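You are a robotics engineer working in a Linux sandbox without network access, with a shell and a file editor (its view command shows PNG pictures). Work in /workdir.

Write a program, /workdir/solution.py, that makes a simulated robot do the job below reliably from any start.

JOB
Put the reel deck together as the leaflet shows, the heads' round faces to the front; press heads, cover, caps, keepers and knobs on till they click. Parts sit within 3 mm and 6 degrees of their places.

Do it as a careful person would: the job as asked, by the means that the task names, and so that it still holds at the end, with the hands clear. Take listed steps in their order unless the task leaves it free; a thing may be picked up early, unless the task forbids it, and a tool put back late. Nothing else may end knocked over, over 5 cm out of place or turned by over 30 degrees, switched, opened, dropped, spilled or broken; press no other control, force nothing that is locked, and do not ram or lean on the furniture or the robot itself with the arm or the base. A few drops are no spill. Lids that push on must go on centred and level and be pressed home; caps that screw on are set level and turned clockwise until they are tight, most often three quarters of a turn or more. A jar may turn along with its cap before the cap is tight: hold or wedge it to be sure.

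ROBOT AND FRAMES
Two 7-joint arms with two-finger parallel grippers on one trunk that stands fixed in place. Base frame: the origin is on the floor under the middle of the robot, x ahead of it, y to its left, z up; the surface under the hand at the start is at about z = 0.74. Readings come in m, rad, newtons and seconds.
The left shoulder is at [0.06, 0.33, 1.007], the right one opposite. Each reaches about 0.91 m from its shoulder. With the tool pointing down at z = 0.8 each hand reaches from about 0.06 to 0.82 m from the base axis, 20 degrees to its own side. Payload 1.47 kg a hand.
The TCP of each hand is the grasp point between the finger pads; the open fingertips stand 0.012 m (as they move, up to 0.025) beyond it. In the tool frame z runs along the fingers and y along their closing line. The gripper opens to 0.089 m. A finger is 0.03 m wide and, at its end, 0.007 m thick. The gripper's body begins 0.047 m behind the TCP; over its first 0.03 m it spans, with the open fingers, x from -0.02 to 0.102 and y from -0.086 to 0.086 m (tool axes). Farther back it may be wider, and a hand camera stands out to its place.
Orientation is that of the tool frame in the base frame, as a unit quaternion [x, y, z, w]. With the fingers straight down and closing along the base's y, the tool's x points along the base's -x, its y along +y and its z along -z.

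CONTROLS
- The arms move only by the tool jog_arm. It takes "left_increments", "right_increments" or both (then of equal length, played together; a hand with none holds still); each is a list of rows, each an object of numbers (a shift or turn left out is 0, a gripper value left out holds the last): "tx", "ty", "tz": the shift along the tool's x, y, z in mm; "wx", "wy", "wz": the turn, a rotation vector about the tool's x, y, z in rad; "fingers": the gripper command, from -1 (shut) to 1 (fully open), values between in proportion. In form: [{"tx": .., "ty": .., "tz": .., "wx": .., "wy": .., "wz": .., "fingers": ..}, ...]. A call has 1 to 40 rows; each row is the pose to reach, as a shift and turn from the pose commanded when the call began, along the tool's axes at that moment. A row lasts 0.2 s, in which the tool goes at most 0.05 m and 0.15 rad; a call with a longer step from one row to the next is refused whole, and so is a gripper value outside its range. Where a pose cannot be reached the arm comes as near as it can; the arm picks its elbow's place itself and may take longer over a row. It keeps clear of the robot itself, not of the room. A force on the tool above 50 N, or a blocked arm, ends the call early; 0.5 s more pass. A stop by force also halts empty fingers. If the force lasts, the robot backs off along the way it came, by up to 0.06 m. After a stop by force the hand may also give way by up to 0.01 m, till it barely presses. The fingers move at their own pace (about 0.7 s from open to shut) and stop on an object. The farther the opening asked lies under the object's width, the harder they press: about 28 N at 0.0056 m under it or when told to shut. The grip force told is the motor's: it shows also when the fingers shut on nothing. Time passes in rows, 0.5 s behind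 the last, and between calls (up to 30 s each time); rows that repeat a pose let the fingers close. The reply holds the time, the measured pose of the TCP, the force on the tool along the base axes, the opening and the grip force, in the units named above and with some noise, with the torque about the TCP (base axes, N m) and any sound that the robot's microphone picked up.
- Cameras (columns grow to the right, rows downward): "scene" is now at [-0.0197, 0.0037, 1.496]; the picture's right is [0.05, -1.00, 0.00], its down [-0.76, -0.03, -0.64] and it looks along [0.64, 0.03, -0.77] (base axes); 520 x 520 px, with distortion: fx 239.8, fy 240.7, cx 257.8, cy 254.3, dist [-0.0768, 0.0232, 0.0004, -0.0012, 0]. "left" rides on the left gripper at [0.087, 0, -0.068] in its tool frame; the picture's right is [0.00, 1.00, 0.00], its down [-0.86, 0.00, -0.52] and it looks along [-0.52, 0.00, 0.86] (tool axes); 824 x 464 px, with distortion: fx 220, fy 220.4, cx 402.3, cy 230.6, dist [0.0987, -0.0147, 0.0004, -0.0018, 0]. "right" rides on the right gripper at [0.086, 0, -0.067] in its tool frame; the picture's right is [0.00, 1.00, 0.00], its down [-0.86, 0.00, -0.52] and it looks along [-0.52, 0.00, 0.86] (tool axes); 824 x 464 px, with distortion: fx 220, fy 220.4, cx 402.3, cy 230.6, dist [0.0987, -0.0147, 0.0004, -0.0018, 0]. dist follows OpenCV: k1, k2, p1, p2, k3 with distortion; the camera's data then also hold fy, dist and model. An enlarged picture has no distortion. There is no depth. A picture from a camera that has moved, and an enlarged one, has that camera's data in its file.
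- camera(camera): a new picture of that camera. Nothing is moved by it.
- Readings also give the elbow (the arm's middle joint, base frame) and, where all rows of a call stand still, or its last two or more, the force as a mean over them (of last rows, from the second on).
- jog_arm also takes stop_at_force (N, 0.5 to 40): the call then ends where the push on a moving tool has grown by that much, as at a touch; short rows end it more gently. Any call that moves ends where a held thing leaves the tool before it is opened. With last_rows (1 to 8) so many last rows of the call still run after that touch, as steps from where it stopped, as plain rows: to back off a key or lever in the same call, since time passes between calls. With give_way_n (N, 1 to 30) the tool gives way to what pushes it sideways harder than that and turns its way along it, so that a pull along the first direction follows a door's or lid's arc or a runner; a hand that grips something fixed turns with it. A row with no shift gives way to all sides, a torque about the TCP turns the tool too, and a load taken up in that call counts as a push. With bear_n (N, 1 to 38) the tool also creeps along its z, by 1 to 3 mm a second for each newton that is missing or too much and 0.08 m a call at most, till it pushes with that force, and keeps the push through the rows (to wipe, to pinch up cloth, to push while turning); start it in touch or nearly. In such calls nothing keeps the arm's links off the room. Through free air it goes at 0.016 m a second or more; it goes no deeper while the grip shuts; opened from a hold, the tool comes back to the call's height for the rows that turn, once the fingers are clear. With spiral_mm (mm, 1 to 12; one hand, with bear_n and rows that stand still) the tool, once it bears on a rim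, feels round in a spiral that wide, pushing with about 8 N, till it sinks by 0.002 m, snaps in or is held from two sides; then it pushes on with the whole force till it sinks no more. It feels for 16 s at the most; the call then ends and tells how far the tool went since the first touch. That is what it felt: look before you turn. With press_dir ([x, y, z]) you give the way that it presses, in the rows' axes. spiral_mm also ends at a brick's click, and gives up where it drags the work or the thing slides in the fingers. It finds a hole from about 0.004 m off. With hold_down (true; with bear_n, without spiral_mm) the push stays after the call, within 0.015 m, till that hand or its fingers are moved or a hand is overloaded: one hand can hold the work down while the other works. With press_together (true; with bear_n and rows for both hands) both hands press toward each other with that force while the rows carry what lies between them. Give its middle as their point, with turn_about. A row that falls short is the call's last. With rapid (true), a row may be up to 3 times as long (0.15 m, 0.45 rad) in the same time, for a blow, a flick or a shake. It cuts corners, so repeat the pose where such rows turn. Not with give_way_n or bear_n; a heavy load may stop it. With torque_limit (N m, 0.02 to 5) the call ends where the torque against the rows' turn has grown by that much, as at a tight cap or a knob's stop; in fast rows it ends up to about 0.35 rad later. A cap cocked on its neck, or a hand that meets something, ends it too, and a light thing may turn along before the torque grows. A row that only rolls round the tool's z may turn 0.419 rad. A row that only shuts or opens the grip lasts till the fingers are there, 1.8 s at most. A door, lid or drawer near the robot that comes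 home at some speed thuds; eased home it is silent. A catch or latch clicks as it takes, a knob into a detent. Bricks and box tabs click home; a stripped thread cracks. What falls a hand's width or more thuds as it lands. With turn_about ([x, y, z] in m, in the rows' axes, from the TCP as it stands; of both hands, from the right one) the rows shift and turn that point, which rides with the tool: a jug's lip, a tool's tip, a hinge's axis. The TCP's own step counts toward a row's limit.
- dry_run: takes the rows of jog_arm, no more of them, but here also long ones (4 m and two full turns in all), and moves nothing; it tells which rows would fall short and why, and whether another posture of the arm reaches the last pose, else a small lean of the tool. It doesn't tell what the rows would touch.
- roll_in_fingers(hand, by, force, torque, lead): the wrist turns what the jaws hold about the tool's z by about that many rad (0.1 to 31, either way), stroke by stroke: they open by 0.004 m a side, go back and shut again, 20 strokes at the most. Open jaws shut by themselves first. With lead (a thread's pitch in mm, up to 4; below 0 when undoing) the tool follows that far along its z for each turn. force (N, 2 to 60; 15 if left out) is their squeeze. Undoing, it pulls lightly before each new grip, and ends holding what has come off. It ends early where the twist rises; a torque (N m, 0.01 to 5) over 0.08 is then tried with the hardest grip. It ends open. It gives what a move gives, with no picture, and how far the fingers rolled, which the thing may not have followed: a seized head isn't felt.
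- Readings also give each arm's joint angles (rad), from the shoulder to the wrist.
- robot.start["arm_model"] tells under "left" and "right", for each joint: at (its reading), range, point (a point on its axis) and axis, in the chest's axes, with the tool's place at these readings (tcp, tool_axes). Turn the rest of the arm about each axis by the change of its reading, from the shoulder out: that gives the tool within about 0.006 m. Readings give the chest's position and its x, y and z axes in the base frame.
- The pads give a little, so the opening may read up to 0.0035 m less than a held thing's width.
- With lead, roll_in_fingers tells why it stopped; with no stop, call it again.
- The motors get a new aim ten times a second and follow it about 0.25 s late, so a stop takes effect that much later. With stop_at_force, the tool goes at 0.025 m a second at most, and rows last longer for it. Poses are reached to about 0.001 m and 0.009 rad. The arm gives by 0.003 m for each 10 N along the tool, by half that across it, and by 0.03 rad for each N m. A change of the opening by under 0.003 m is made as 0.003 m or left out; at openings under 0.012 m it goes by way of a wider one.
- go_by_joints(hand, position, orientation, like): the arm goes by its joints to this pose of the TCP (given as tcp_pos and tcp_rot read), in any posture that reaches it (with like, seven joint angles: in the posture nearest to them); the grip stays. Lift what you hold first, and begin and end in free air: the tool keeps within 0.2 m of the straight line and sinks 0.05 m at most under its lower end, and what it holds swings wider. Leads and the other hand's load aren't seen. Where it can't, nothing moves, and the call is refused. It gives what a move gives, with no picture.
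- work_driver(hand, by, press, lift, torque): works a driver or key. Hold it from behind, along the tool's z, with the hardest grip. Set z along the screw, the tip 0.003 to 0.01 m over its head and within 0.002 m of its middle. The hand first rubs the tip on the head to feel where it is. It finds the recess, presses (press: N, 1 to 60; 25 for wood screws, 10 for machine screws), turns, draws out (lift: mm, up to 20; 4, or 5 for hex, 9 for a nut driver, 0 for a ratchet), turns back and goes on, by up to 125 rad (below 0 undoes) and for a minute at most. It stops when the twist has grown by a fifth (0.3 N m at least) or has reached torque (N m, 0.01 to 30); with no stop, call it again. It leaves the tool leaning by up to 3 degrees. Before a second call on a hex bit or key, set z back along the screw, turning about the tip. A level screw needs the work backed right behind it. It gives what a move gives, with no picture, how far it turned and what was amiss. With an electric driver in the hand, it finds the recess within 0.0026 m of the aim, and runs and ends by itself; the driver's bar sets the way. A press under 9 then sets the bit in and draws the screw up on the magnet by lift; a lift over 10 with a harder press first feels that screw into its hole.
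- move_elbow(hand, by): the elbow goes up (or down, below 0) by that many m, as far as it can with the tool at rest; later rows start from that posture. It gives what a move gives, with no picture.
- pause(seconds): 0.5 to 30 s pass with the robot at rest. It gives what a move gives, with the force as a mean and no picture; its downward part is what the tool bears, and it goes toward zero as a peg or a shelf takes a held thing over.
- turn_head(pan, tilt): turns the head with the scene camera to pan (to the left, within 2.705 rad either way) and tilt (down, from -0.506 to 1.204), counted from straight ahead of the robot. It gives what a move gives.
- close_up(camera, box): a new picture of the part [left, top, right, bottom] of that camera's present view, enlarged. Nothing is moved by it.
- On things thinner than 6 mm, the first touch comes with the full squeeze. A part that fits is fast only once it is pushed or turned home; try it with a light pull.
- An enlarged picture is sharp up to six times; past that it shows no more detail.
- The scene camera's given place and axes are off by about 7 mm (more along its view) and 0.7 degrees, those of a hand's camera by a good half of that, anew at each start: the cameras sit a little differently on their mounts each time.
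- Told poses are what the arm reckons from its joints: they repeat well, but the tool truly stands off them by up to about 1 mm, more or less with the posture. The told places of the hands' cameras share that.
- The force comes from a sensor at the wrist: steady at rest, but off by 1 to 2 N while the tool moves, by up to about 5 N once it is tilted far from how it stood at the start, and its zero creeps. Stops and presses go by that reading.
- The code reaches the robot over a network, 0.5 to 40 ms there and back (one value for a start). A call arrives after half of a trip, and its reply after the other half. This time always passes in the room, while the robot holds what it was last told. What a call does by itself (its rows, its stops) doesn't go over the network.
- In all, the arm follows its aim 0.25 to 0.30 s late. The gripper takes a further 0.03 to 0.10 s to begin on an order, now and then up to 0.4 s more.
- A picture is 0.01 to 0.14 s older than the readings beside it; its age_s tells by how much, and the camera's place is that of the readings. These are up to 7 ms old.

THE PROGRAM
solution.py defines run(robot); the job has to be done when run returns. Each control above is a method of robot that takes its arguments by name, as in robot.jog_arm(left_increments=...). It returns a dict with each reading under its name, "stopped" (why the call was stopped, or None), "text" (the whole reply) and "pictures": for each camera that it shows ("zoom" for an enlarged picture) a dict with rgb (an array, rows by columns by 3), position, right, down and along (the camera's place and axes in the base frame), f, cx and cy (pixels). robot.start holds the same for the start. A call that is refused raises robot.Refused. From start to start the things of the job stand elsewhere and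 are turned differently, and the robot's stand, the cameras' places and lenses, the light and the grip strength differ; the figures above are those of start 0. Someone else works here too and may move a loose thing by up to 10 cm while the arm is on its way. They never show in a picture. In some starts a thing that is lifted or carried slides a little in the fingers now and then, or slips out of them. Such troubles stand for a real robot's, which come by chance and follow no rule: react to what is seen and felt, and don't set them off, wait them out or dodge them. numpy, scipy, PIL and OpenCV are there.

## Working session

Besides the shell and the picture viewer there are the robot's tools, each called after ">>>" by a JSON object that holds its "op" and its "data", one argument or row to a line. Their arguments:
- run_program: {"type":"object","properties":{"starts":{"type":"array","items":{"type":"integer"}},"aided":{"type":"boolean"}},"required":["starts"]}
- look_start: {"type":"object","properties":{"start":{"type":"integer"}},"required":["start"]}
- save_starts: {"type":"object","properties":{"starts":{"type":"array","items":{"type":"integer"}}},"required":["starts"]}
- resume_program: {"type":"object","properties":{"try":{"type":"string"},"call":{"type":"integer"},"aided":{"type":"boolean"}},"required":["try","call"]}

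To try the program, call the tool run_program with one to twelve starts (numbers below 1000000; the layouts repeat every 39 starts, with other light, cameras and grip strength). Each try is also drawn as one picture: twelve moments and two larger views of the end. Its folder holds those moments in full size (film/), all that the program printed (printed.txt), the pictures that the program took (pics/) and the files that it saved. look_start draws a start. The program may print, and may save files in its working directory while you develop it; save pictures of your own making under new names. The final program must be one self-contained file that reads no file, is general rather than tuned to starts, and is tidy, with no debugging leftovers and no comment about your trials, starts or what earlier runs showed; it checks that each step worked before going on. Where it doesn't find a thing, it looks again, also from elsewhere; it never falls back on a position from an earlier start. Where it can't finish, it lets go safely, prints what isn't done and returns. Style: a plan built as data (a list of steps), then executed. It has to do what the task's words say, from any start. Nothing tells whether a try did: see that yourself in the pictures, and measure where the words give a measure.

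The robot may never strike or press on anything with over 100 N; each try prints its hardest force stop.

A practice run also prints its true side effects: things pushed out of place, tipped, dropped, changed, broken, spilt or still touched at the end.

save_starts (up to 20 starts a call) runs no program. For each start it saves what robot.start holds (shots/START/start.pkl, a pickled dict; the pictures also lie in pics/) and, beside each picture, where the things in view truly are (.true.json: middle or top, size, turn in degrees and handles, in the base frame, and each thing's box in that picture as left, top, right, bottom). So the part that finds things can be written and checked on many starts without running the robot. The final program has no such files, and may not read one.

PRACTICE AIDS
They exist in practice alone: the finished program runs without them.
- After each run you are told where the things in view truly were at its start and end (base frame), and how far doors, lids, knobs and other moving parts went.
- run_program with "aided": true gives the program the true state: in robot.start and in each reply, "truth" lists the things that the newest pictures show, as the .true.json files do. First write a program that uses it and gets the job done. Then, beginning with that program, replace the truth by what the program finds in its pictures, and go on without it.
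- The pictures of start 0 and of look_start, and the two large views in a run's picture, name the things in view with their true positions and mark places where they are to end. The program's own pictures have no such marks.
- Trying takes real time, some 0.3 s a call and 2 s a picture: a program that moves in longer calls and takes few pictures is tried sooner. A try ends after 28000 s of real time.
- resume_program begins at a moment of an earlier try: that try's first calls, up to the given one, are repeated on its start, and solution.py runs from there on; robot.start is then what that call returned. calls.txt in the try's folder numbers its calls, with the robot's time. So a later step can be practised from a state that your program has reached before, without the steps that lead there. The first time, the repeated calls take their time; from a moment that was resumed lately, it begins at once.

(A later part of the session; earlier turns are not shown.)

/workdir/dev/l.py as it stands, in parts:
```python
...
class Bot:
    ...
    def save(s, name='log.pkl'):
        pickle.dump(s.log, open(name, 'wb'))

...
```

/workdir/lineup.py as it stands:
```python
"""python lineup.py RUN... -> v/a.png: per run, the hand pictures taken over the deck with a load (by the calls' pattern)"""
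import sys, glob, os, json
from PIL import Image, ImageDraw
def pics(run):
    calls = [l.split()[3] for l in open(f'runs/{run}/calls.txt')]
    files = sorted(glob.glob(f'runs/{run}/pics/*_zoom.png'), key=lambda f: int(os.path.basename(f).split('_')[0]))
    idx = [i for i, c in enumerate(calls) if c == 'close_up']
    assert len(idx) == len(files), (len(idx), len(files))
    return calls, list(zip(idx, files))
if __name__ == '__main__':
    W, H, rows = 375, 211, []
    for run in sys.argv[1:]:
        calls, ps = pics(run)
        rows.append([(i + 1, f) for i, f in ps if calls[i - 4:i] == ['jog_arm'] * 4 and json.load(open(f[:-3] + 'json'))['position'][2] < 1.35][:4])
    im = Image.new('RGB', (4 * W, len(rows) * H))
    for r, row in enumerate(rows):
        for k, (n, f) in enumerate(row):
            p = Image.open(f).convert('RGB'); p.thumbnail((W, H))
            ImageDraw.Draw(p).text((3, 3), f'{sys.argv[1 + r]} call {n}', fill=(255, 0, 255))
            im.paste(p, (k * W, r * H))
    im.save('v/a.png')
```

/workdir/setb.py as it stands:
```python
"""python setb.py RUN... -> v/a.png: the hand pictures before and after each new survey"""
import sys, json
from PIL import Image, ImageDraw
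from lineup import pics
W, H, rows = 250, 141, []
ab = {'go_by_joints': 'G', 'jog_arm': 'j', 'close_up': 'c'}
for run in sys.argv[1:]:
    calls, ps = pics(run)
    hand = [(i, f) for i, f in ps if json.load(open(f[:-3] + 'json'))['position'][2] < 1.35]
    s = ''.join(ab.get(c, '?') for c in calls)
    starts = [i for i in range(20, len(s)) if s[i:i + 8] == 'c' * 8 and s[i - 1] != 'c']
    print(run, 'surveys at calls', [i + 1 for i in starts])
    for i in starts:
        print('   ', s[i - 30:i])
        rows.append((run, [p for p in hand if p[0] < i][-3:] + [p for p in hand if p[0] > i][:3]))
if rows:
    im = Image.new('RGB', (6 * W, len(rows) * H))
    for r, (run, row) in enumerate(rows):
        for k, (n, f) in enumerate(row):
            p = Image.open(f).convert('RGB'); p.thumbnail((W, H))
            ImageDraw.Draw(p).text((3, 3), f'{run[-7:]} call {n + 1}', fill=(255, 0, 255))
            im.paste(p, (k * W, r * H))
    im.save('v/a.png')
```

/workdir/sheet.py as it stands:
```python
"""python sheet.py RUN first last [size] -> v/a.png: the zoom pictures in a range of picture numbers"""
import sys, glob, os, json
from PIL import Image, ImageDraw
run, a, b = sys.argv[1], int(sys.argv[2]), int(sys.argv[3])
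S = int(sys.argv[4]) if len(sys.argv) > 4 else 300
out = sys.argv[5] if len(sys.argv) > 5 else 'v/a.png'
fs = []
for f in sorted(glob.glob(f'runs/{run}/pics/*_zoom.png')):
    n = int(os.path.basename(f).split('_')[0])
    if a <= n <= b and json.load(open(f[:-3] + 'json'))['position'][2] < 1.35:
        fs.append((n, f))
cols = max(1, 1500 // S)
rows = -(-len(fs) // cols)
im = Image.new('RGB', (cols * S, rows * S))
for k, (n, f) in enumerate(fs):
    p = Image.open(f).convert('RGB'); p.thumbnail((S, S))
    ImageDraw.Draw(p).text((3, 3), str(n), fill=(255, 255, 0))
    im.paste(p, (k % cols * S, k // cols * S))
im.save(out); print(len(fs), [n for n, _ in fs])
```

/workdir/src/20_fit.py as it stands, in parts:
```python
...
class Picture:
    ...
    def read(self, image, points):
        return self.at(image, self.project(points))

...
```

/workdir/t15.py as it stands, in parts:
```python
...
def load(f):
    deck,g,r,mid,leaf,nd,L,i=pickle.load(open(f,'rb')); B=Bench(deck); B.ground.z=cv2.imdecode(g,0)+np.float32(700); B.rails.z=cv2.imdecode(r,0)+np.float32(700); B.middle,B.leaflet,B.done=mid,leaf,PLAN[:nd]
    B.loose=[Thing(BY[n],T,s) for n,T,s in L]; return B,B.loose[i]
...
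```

View /workdir/v/a.png

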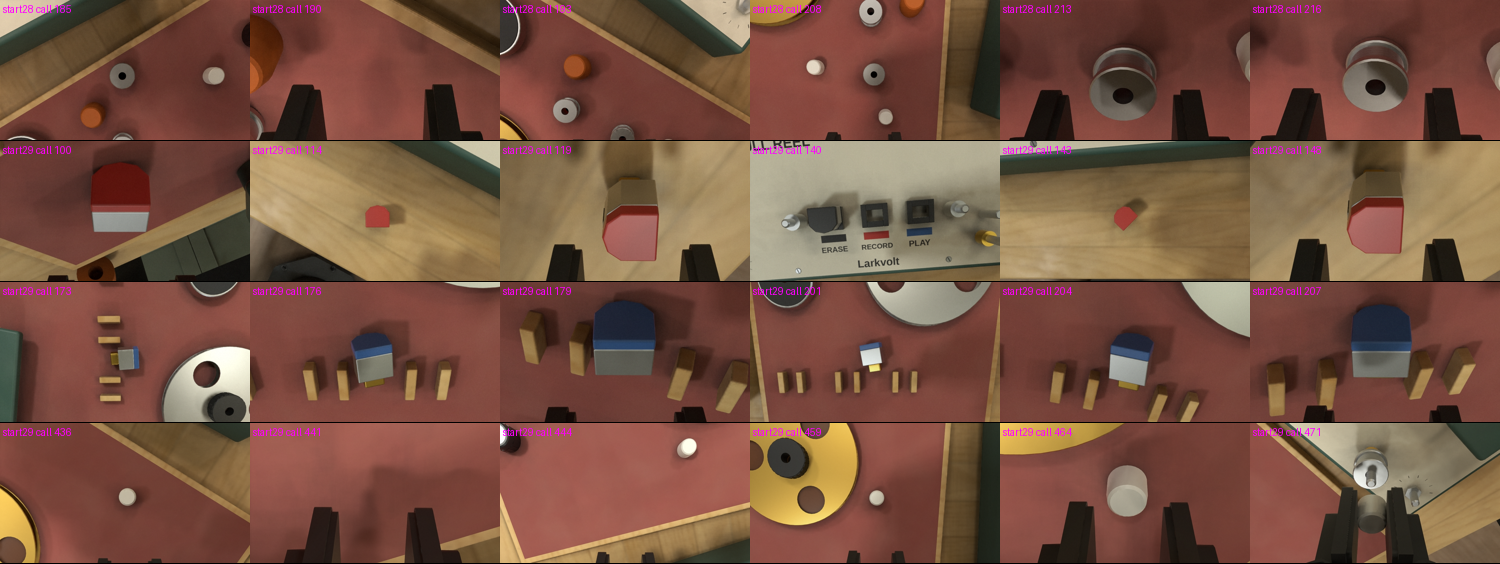

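>>> {"op": "run_program", "data": {
  "starts": [30,31,32,33],
  "aided": false
}}

```text
start 30: the program ran to its end; ended at 849 s after 507 calls; force stops 0; side effects: none; picture: runs/035_start30/film.png
truly, at the start (base frame, m): reel deck middle [0.617, 0.033, 0.792], turned -89.0 degrees; reel platter middle [0.666, 0.242, 0.755], turned -89.0 degrees; full reel middle [0.652, 0.455, 0.76], turned 51.0 degrees; guide roller middle [0.495, 0.386, 0.756], turned -91.0 degrees; reel platter middle [0.651, -0.194, 0.755], turned 69.0 degrees; empty reel middle [0.631, -0.34, 0.76], turned -93.0 degrees; guide roller middle [0.442, 0.359, 0.756], turned 7.0 degrees; pinch roller middle [0.45, 0.313, 0.756], turned 160.0 degrees; reel keeper middle [0.61, 0.305, 0.758], turned -107.0 degrees; black knob middle [0.437, 0.45, 0.758], turned -79.0 degrees; reel keeper middle [0.567, -0.224, 0.758], turned -89.0 degrees; black knob middle [0.565, 0.289, 0.758], turned 61.0 degrees; roller cap middle [0.526, 0.253, 0.755], turned 25.0 degrees; roller cap middle [0.485, 0.502, 0.747], turned 179.0 degrees; roller cap middle [0.574, 0.337, 0.755], turned -107.0 degrees; erase head middle [0.528, -0.317, 0.765], turned -86.0 degrees
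truly, at the end (base frame, m): reel deck middle [0.617, 0.033, 0.792], turned -89.0 degrees; reel platter middle [0.658, 0.109, 0.803], turned 168.0 degrees; full reel middle [0.657, 0.109, 0.82], turned 94.0 degrees; guide roller middle [0.574, -0.091, 0.814], turned -20.0 degrees; reel platter middle [0.66, -0.041, 0.803], turned 131.0 degrees; empty reel middle [0.66, -0.041, 0.82], turned 24.0 degrees; guide roller middle [0.57, 0.157, 0.814], turned -151.0 degrees; pinch roller middle [0.535, -0.056, 0.814], turned 124.0 degrees; reel keeper middle [0.657, 0.109, 0.843], turned 113.0 degrees; black knob middle [0.529, -0.097, 0.807], turned 38.0 degrees; reel keeper middle [0.66, -0.041, 0.843], turned 75.0 degrees; black knob middle [0.525, 0.156, 0.807], turned 90.0 degrees; roller cap middle [0.535, -0.056, 0.828], turned 142.0 degrees; roller cap middle [0.574, -0.091, 0.828], turned 7.0 degrees; roller cap middle [0.57, 0.157, 0.828], turned -83.0 degrees; erase head middle [0.558, 0.069, 0.81], turned -89.0 degrees
The reel deck is put together.

start 31: the program ran to its end; ended at 979 s after 574 calls; force stops 0; side effects: none; picture: runs/035_start31/film.png
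truly, at the start (base frame, m): reel deck middle [0.663, -0.059, 0.792], turned -91.0 degrees; reel platter middle [0.838, 0.234, 0.753], turned 88.0 degrees; full reel middle [0.741, 0.352, 0.76], turned 3.0 degrees; guide roller middle [0.648, 0.358, 0.756], turned -168.0 degrees; reel platter middle [0.759, -0.269, 0.755], turned 79.0 degrees; empty reel middle [0.75, -0.415, 0.76], turned -90.0 degrees; guide roller middle [0.557, 0.413, 0.75], turned -175.0 degrees; pinch roller middle [0.574, 0.138, 0.756], turned 177.0 degrees; reel keeper middle [0.556, 0.188, 0.758], turned -167.0 degrees; black knob middle [0.708, 0.245, 0.758], turned -55.0 degrees; reel keeper middle [0.6, -0.443, 0.758], turned 128.0 degrees; black knob middle [0.543, 0.235, 0.758], turned -52.0 degrees; roller cap middle [0.665, 0.235, 0.755], turned -44.0 degrees; roller cap middle [0.638, 0.158, 0.755], turned 93.0 degrees; roller cap middle [0.603, 0.216, 0.755], turned -45.0 degrees; erase head middle [0.611, -0.373, 0.758], turned -86.0 degrees
truly, at the end (base frame, m): reel deck middle [0.663, -0.059, 0.792], turned -91.0 degrees; reel platter middle [0.707, 0.016, 0.803], turned 9.0 degrees; full reel middle [0.707, 0.015, 0.82], turned -23.0 degrees; guide roller middle [0.621, 0.066, 0.814], turned 59.0 degrees; reel platter middle [0.704, -0.135, 0.803], turned -90.0 degrees; empty reel middle [0.704, -0.134, 0.82], turned 142.0 degrees; guide roller middle [0.617, -0.182, 0.814], turned 75.0 degrees; pinch roller middle [0.579, -0.146, 0.814], turned 89.0 degrees; reel keeper middle [0.707, 0.015, 0.843], turned -174.0 degrees; black knob middle [0.571, -0.186, 0.807], turned -137.0 degrees; reel keeper middle [0.704, -0.135, 0.843], turned 59.0 degrees; black knob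 middle [0.575, 0.067, 0.807], turned 173.0 degrees; roller cap middle [0.616, -0.182, 0.828], turned 63.0 degrees; roller cap middle [0.579, -0.146, 0.828], turned -138.0 degrees; roller cap middle [0.62, 0.066, 0.828], turned 167.0 degrees; erase head middle [0.606, -0.022, 0.81], turned -91.0 degrees
The reel deck is put together.

start 32: the program ran to its end; ended at 1070 s after 623 calls; force stops 0; side effects: none; picture: runs/035_start32/film.png
truly, at the start (base frame, m): reel deck middle [0.613, -0.055, 0.792], turned -95.0 degrees; reel platter middle [0.835, 0.268, 0.746], turned 176.0 degrees; full reel middle [0.7, 0.315, 0.76], turned -90.0 degrees; guide roller middle [0.595, 0.208, 0.756], turned -109.0 degrees; reel platter middle [0.757, -0.285, 0.755], turned 177.0 degrees; empty reel middle [0.7, -0.415, 0.76], turned -90.0 degrees; guide roller middle [0.502, 0.298, 0.756], turned 47.0 degrees; pinch roller middle [0.486, 0.22, 0.756], turned -110.0 degrees; reel keeper middle [0.586, 0.139, 0.758], turned 138.0 degrees; black knob middle [0.521, 0.441, 0.749], turned -31.0 degrees; reel keeper middle [0.658, -0.293, 0.758], turned 49.0 degrees; black knob middle [0.547, 0.309, 0.758], turned 77.0 degrees; roller cap middle [0.544, 0.221, 0.755], turned -179.0 degrees; roller cap middle [0.579, 0.404, 0.746], turned -174.0 degrees; roller cap middle [0.565, 0.253, 0.755], turned -169.0 degrees; erase head middle [0.6, -0.427, 0.758], turned -46.0 degrees
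truly, at the end (base frame, m): reel deck middle [0.613, -0.055, 0.792], turned -95.0 degrees; reel platter middle [0.662, 0.016, 0.803], turned 141.0 degrees; full reel middle [0.661, 0.016, 0.82], turned -15.0 degrees; guide roller middle [0.579, 0.072, 0.814], turned 23.0 degrees; reel platter middle [0.649, -0.133, 0.803], turned 84.0 degrees; empty reel middle [0.649, -0.133, 0.82], turned -65.0 degrees; guide roller middle [0.558, -0.175, 0.814], turned 152.0 degrees; pinch roller middle [0.523, -0.136, 0.814], turned -45.0 degrees; reel keeper middle [0.661, 0.016, 0.843], turned 58.0 degrees; black knob middle [0.513, -0.176, 0.807], turned 80.0 degrees; reel keeper middle [0.649, -0.134, 0.843], turned -46.0 degrees; black knob middle [0.534, 0.076, 0.807], turned -154.0 degrees; roller cap middle [0.523, -0.136, 0.828], turned 50.0 degrees; roller cap middle [0.558, -0.175, 0.828], turned -156.0 degrees; roller cap middle [0.579, 0.072, 0.828], turned 94.0 degrees; erase head middle [0.558, -0.014, 0.81], turned -95.0 degrees
The reel deck is put together.

start 33: the program ran to its end; ended at 877 s after 527 calls; force stops 0; side effects: none; picture: runs/035_start33/film.png
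truly, at the start (base frame, m): reel deck middle [0.596, -0.049, 0.792], turned -89.0 degrees; reel platter middle [0.818, 0.209, 0.746], turned 107.0 degrees; full reel middle [0.668, 0.326, 0.76], turned -80.0 degrees; guide roller middle [0.507, 0.143, 0.756], turned 178.0 degrees; reel platter middle [0.699, -0.28, 0.755], turned 120.0 degrees; empty reel middle [0.648, -0.423, 0.76], turned -88.0 degrees; guide roller middle [0.504, 0.213, 0.756], turned 18.0 degrees; pinch roller middle [0.605, 0.213, 0.756], turned 52.0 degrees; reel keeper middle [0.59, 0.166, 0.758], turned 89.0 degrees; black knob middle [0.444, 0.379, 0.758], turned -54.0 degrees; reel keeper middle [0.609, -0.326, 0.758], turned -118.0 degrees; black knob middle [0.518, 0.342, 0.758], turned 20.0 degrees; roller cap middle [0.466, 0.163, 0.755], turned -155.0 degrees; roller cap middle [0.482, 0.29, 0.755], turned 29.0 degrees; roller cap middle [0.496, 0.423, 0.746], turned 150.0 degrees; erase head middle [0.527, -0.407, 0.765], turned -88.0 degrees
truly, at the end (base frame, m): reel deck middle [0.596, -0.049, 0.792], turned -89.0 degrees; reel platter middle [0.637, 0.026, 0.803], turned 21.0 degrees; full reel middle [0.637, 0.027, 0.82], turned -89.0 degrees; guide roller middle [0.55, 0.074, 0.814], turned 84.0 degrees; reel platter middle [0.639, -0.123, 0.803], turned -179.0 degrees; empty reel middle [0.639, -0.123, 0.82], turned -17.0 degrees; guide roller middle [0.552, -0.173, 0.814], turned 121.0 degrees; pinch roller middle [0.514, -0.137, 0.814], turned -68.0 degrees; reel keeper middle [0.637, 0.027, 0.843], turned 92.0 degrees; black knob middle [0.507, -0.179, 0.807], turned 137.0 degrees; reel keeper middle [0.639, -0.123, 0.843], turned 42.0 degrees; black knob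 middle [0.505, 0.074, 0.807], turned 14.0 degrees; roller cap middle [0.514, -0.138, 0.828], turned -117.0 degrees; roller cap middle [0.55, 0.075, 0.828], turned -152.0 degrees; roller cap middle [0.552, -0.173, 0.828], turned -139.0 degrees; erase head middle [0.538, -0.013, 0.81], turned -89.0 degrees
The reel deck is put together.
```

```bash
cd /workdir; python setb.py 035_start30 035_start31 035_start32 035_start33; cp v/a.png v/b.png
python - <<'E'
import re
s=open('lineup.py').read()
s=s.replace("rows.append([(i + 1, f) for i, f in ps if calls[i - 4:i] == ['jog_arm'] * 4 and json.load(open(f[:-3] + 'json'))['position'][2] < 1.35][:4])",
"rows.append([(i + 1, f) for i, f in ps if calls[i - 4:i] == ['jog_arm'] * 4 and calls[i + 1:i + 4] == ['jog_arm'] * 3 and json.load(open(f[:-3] + 'json'))['position'][2] < 1.35][:4])")
open('lineup.py','w').write(s)
E
python lineup.py 035_start30 035_start31 035_start32 035_start33
python - <<'E'
from PIL import Image
im=Image.new('RGB',(1600,400))
for k,s in enumerate((30,31,32,33)):
    p=Image.open(f'/workdir/runs/035_start{s}/film.png').crop((120,600,520,1000)); im.paste(p,(400*k,0))
im.save('/workdir/v/c.png')
E
```

```text
035_start30 surveys at calls []
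035_start31 surveys at calls []
035_start32 surveys at calls []
035_start33 surveys at calls []
```

View /workdir/v/a.png

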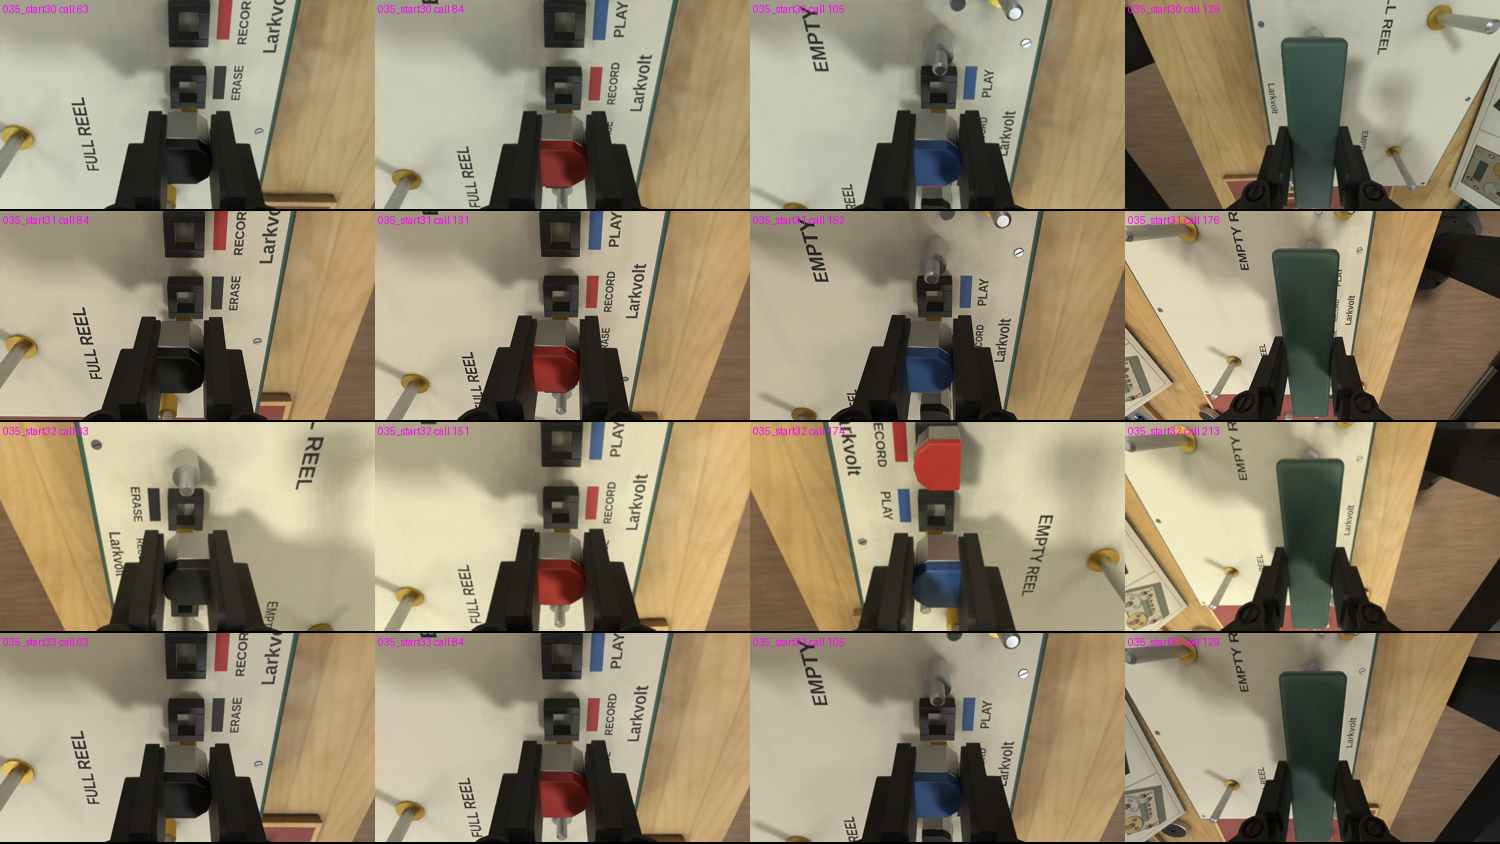

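View /workdir/v/b.png

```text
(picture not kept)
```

View /workdir/v/c.png

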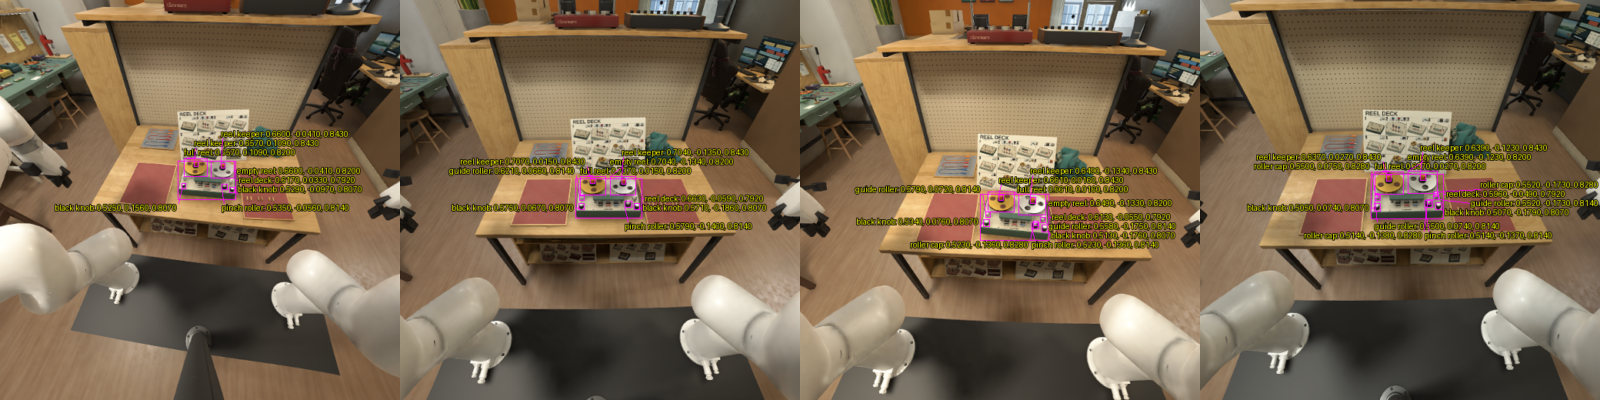

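>>> {"op": "run_program", "data": {
  "starts": [34,35,36,37],
  "aided": false
}}

```text
start 34: the program ran to its end; ended at 1360 s after 796 calls; force stops 0; side effects: none; picture: runs/036_start34/film.png
truly, at the start (base frame, m): reel deck middle [0.71, 0.05, 0.792], turned -90.0 degrees; reel platter middle [0.91, 0.325, 0.746], turned 115.0 degrees; full reel middle [0.74, 0.422, 0.76], turned -87.0 degrees; guide roller middle [0.63, 0.408, 0.756], turned 173.0 degrees; reel platter middle [0.761, -0.153, 0.755], turned -130.0 degrees; empty reel middle [0.75, -0.315, 0.76], turned -90.0 degrees; guide roller middle [0.62, 0.516, 0.75], turned -179.0 degrees; pinch roller middle [0.552, 0.273, 0.756], turned -87.0 degrees; reel keeper middle [0.58, 0.367, 0.758], turned -96.0 degrees; black knob middle [0.619, 0.24, 0.758], turned 94.0 degrees; reel keeper middle [0.672, -0.172, 0.758], turned -71.0 degrees; black knob middle [0.683, 0.312, 0.758], turned -119.0 degrees; roller cap middle [0.649, 0.36, 0.755], turned -99.0 degrees; roller cap middle [0.538, 0.488, 0.755], turned -105.0 degrees; roller cap middle [0.612, 0.315, 0.755], turned -13.0 degrees; erase head middle [0.614, -0.321, 0.758], turned 67.0 degrees
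truly, at the end (base frame, m): reel deck middle [0.71, 0.05, 0.792], turned -90.0 degrees; reel platter middle [0.752, 0.125, 0.803], turned 34.0 degrees; full reel middle [0.752, 0.125, 0.82], turned -121.0 degrees; guide roller middle [0.665, 0.174, 0.814], turned -60.0 degrees; reel platter middle [0.752, -0.025, 0.803], turned 14.0 degrees; empty reel middle [0.752, -0.025, 0.82], turned -59.0 degrees; guide roller middle [0.665, -0.074, 0.814], turned -1.0 degrees; pinch roller middle [0.627, -0.038, 0.814], turned 52.0 degrees; reel keeper middle [0.752, 0.125, 0.843], turned -121.0 degrees; black knob middle [0.62, 0.174, 0.807], turned -134.0 degrees; reel keeper middle [0.752, -0.025, 0.843], turned -144.0 degrees; black knob middle [0.62, -0.079, 0.807], turned -21.0 degrees; roller cap middle [0.665, 0.174, 0.828], turned 16.0 degrees; roller cap middle [0.665, -0.074, 0.828], turned -60.0 degrees; roller cap middle [0.627, -0.038, 0.828], turned -19.0 degrees; erase head middle [0.652, 0.086, 0.81], turned -90.0 degrees
The reel deck is put together.

start 35: the program ran to its end; ended at 1327 s after 773 calls; force stops 0; side effects: none; picture: runs/036_start35/film.png
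truly, at the start (base frame, m): reel deck middle [0.61, 0.05, 0.792], turned -90.0 degrees; reel platter middle [0.671, 0.274, 0.755], turned 40.0 degrees; full reel middle [0.635, 0.413, 0.76], turned -5.0 degrees; guide roller middle [0.605, 0.317, 0.756], turned 26.0 degrees; reel platter middle [0.695, -0.16, 0.755], turned -116.0 degrees; empty reel middle [0.65, -0.315, 0.76], turned -90.0 degrees; guide roller middle [0.471, 0.506, 0.751], turned 12.0 degrees; pinch roller middle [0.443, 0.289, 0.756], turned 113.0 degrees; reel keeper middle [0.59, 0.239, 0.758], turned 59.0 degrees; black knob middle [0.521, 0.272, 0.758], turned -114.0 degrees; reel keeper middle [0.46, -0.365, 0.758], turned -172.0 degrees; black knob middle [0.436, 0.408, 0.758], turned 169.0 degrees; roller cap middle [0.495, 0.522, 0.747], turned 67.0 degrees; roller cap middle [0.567, 0.305, 0.755], turned -132.0 degrees; roller cap middle [0.492, 0.391, 0.755], turned -168.0 degrees; erase head middle [0.516, -0.34, 0.758], turned -148.0 degrees
truly, at the end (base frame, m): reel deck middle [0.61, 0.05, 0.792], turned -90.0 degrees; reel platter middle [0.652, 0.125, 0.803], turned 155.0 degrees; full reel middle [0.652, 0.125, 0.82], turned 97.0 degrees; guide roller middle [0.565, 0.174, 0.814], turned 144.0 degrees; reel platter middle [0.652, -0.025, 0.803], turned -13.0 degrees; empty reel middle [0.652, -0.025, 0.82], turned -9.0 degrees; guide roller middle [0.565, -0.074, 0.814], turned -83.0 degrees; pinch roller middle [0.527, -0.038, 0.814], turned -69.0 degrees; reel keeper middle [0.652, 0.125, 0.843], turned -61.0 degrees; black knob middle [0.52, 0.174, 0.807], turned -168.0 degrees; reel keeper middle [0.652, -0.025, 0.843], turned -80.0 degrees; black knob middle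 [0.52, -0.079, 0.807], turned -163.0 degrees; roller cap middle [0.565, -0.074, 0.828], turned -87.0 degrees; roller cap middle [0.527, -0.038, 0.828], turned -106.0 degrees; roller cap middle [0.565, 0.174, 0.828], turned 167.0 degrees; erase head middle [0.552, 0.086, 0.81], turned -90.0 degrees
The reel deck is put together.

start 36: the program ran to its end; ended at 910 s after 569 calls; force stops 0; side effects: none; picture: runs/036_start36/film.png
truly, at the start (base frame, m): reel deck middle [0.663, 0.012, 0.792], turned -91.0 degrees; reel platter middle [0.735, 0.23, 0.755], turned -90.0 degrees; full reel middle [0.706, 0.394, 0.76], turned 161.0 degrees; guide roller middle [0.539, 0.366, 0.756], turned -94.0 degrees; reel platter middle [0.754, -0.218, 0.755], turned -12.0 degrees; empty reel middle [0.684, -0.382, 0.76], turned -94.0 degrees; guide roller middle [0.594, 0.269, 0.756], turned -29.0 degrees; pinch roller middle [0.505, 0.225, 0.756], turned -90.0 degrees; reel keeper middle [0.541, 0.278, 0.758], turned 118.0 degrees; black knob middle [0.58, 0.35, 0.758], turned -90.0 degrees; reel keeper middle [0.576, -0.425, 0.758], turned 146.0 degrees; black knob middle [0.49, 0.49, 0.749], turned 23.0 degrees; roller cap middle [0.634, 0.245, 0.755], turned 140.0 degrees; roller cap middle [0.59, 0.19, 0.755], turned -127.0 degrees; roller cap middle [0.551, 0.201, 0.755], turned 115.0 degrees; erase head middle [0.565, -0.355, 0.765], turned -94.0 degrees
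truly, at the end (base frame, m): reel deck middle [0.663, 0.012, 0.792], turned -91.0 degrees; reel platter middle [0.707, 0.086, 0.803], turned 127.0 degrees; full reel middle [0.707, 0.085, 0.82], turned -175.0 degrees; guide roller middle [0.615, -0.111, 0.814], turned 88.0 degrees; reel platter middle [0.703, -0.065, 0.803], turned 1.0 degrees; empty reel middle [0.703, -0.064, 0.82], turned -158.0 degrees; guide roller middle [0.621, 0.136, 0.814], turned -60.0 degrees; pinch roller middle [0.577, -0.074, 0.814], turned -144.0 degrees; reel keeper middle [0.706, 0.085, 0.843], turned 26.0 degrees; black knob middle [0.576, 0.138, 0.807], turned -25.0 degrees; reel keeper middle [0.703, -0.064, 0.843], turned 86.0 degrees; black knob middle [0.569, -0.115, 0.807], turned -91.0 degrees; roller cap middle [0.615, -0.111, 0.828], turned 89.0 degrees; roller cap middle [0.577, -0.074, 0.828], turned -166.0 degrees; roller cap middle [0.621, 0.137, 0.828], turned 172.0 degrees; erase head middle [0.605, 0.049, 0.81], turned -91.0 degrees
The reel deck is put together.

start 37: the program ran to its end; ended at 3357 s after 1446 calls; force stops 0; side effects: none; picture: runs/036_start37/film.png
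truly, at the start (base frame, m): reel deck middle [0.569, 0.034, 0.792], turned -91.0 degrees; reel platter middle [0.681, 0.238, 0.755], turned -77.0 degrees; full reel middle [0.654, 0.397, 0.76], turned -91.0 degrees; guide roller middle [0.563, 0.41, 0.756], turned 74.0 degrees; reel platter middle [0.685, -0.18, 0.755], turned -90.0 degrees; empty reel middle [0.662, -0.289, 0.76], turned -93.0 degrees; guide roller middle [0.532, 0.32, 0.756], turned -91.0 degrees; pinch roller middle [0.506, 0.251, 0.756], turned -106.0 degrees; reel keeper middle [0.605, 0.258, 0.758], turned -91.0 degrees; black knob middle [0.549, 0.367, 0.758], turned -11.0 degrees; reel keeper middle [0.519, -0.363, 0.758], turned -143.0 degrees; black knob middle [0.437, 0.314, 0.758], turned 79.0 degrees; roller cap middle [0.606, 0.297, 0.755], turned 27.0 degrees; roller cap middle [0.558, 0.467, 0.755], turned -162.0 degrees; roller cap middle [0.495, 0.306, 0.755], turned -136.0 degrees; erase head middle [0.539, -0.326, 0.758], turned 11.0 degrees
truly, at the end (base frame, m): reel deck middle [0.569, 0.034, 0.792], turned -91.0 degrees; reel platter middle [0.681, 0.238, 0.755], turned -77.0 degrees; full reel middle [0.654, 0.397, 0.76], turned -91.0 degrees; guide roller middle [0.563, 0.41, 0.756], turned 74.0 degrees; reel platter middle [0.685, -0.18, 0.755], turned -90.0 degrees; empty reel middle [0.662, -0.289, 0.76], turned -93.0 degrees; guide roller middle [0.532, 0.32, 0.756], turned -91.0 degrees; pinch roller middle [0.506, 0.251, 0.756], turned -106.0 degrees; reel keeper middle [0.605, 0.258, 0.758], turned -91.0 degrees; black knob middle [0.549, 0.367, 0.758], turned -11.0 degrees; reel keeper middle [0.519, -0.363, 0.758], turned -143.0 degrees; black knob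 middle [0.438, 0.314, 0.758], turned 79.0 degrees; roller cap middle [0.606, 0.297, 0.755], turned 27.0 degrees; roller cap middle [0.558, 0.467, 0.755], turned -162.0 degrees; roller cap middle [0.495, 0.306, 0.755], turned -136.0 degrees; erase head middle [0.539, -0.326, 0.758], turned 11.0 degrees
Stopped: no erase head is to be seen. Not mounted: erase head, record head, play head, head cover, pinch roller, guide roller, guide roller, roller cap, roller cap, roller cap, reel platter, reel platter, full reel, empty reel, reel keeper, reel keeper, black knob, black knob.
```

```bash
cd /workdir; python sheet.py 036_start37 55 200 250 v/b.png; python - <<'E'
from PIL import Image
import glob
fs=sorted(glob.glob('/workdir/runs/036_start37/pics/0[01]*_zoom.png'))[:11]
im=Image.new('RGB',(1600,1200))
for k,f in enumerate(fs):
    p=Image.open(f).convert('RGB'); p.thumbnail((400,400)); im.paste(p,(k%4*400,k//4*400))
im.save('/workdir/v/c.png')
E
```

```text
27 [58, 62, 80, 84, 88, 94, 100, 104, 107, 111, 115, 121, 126, 129, 133, 136, 153, 156, 162, 167, 173, 176, 180, 183, 187, 193, 197]
```

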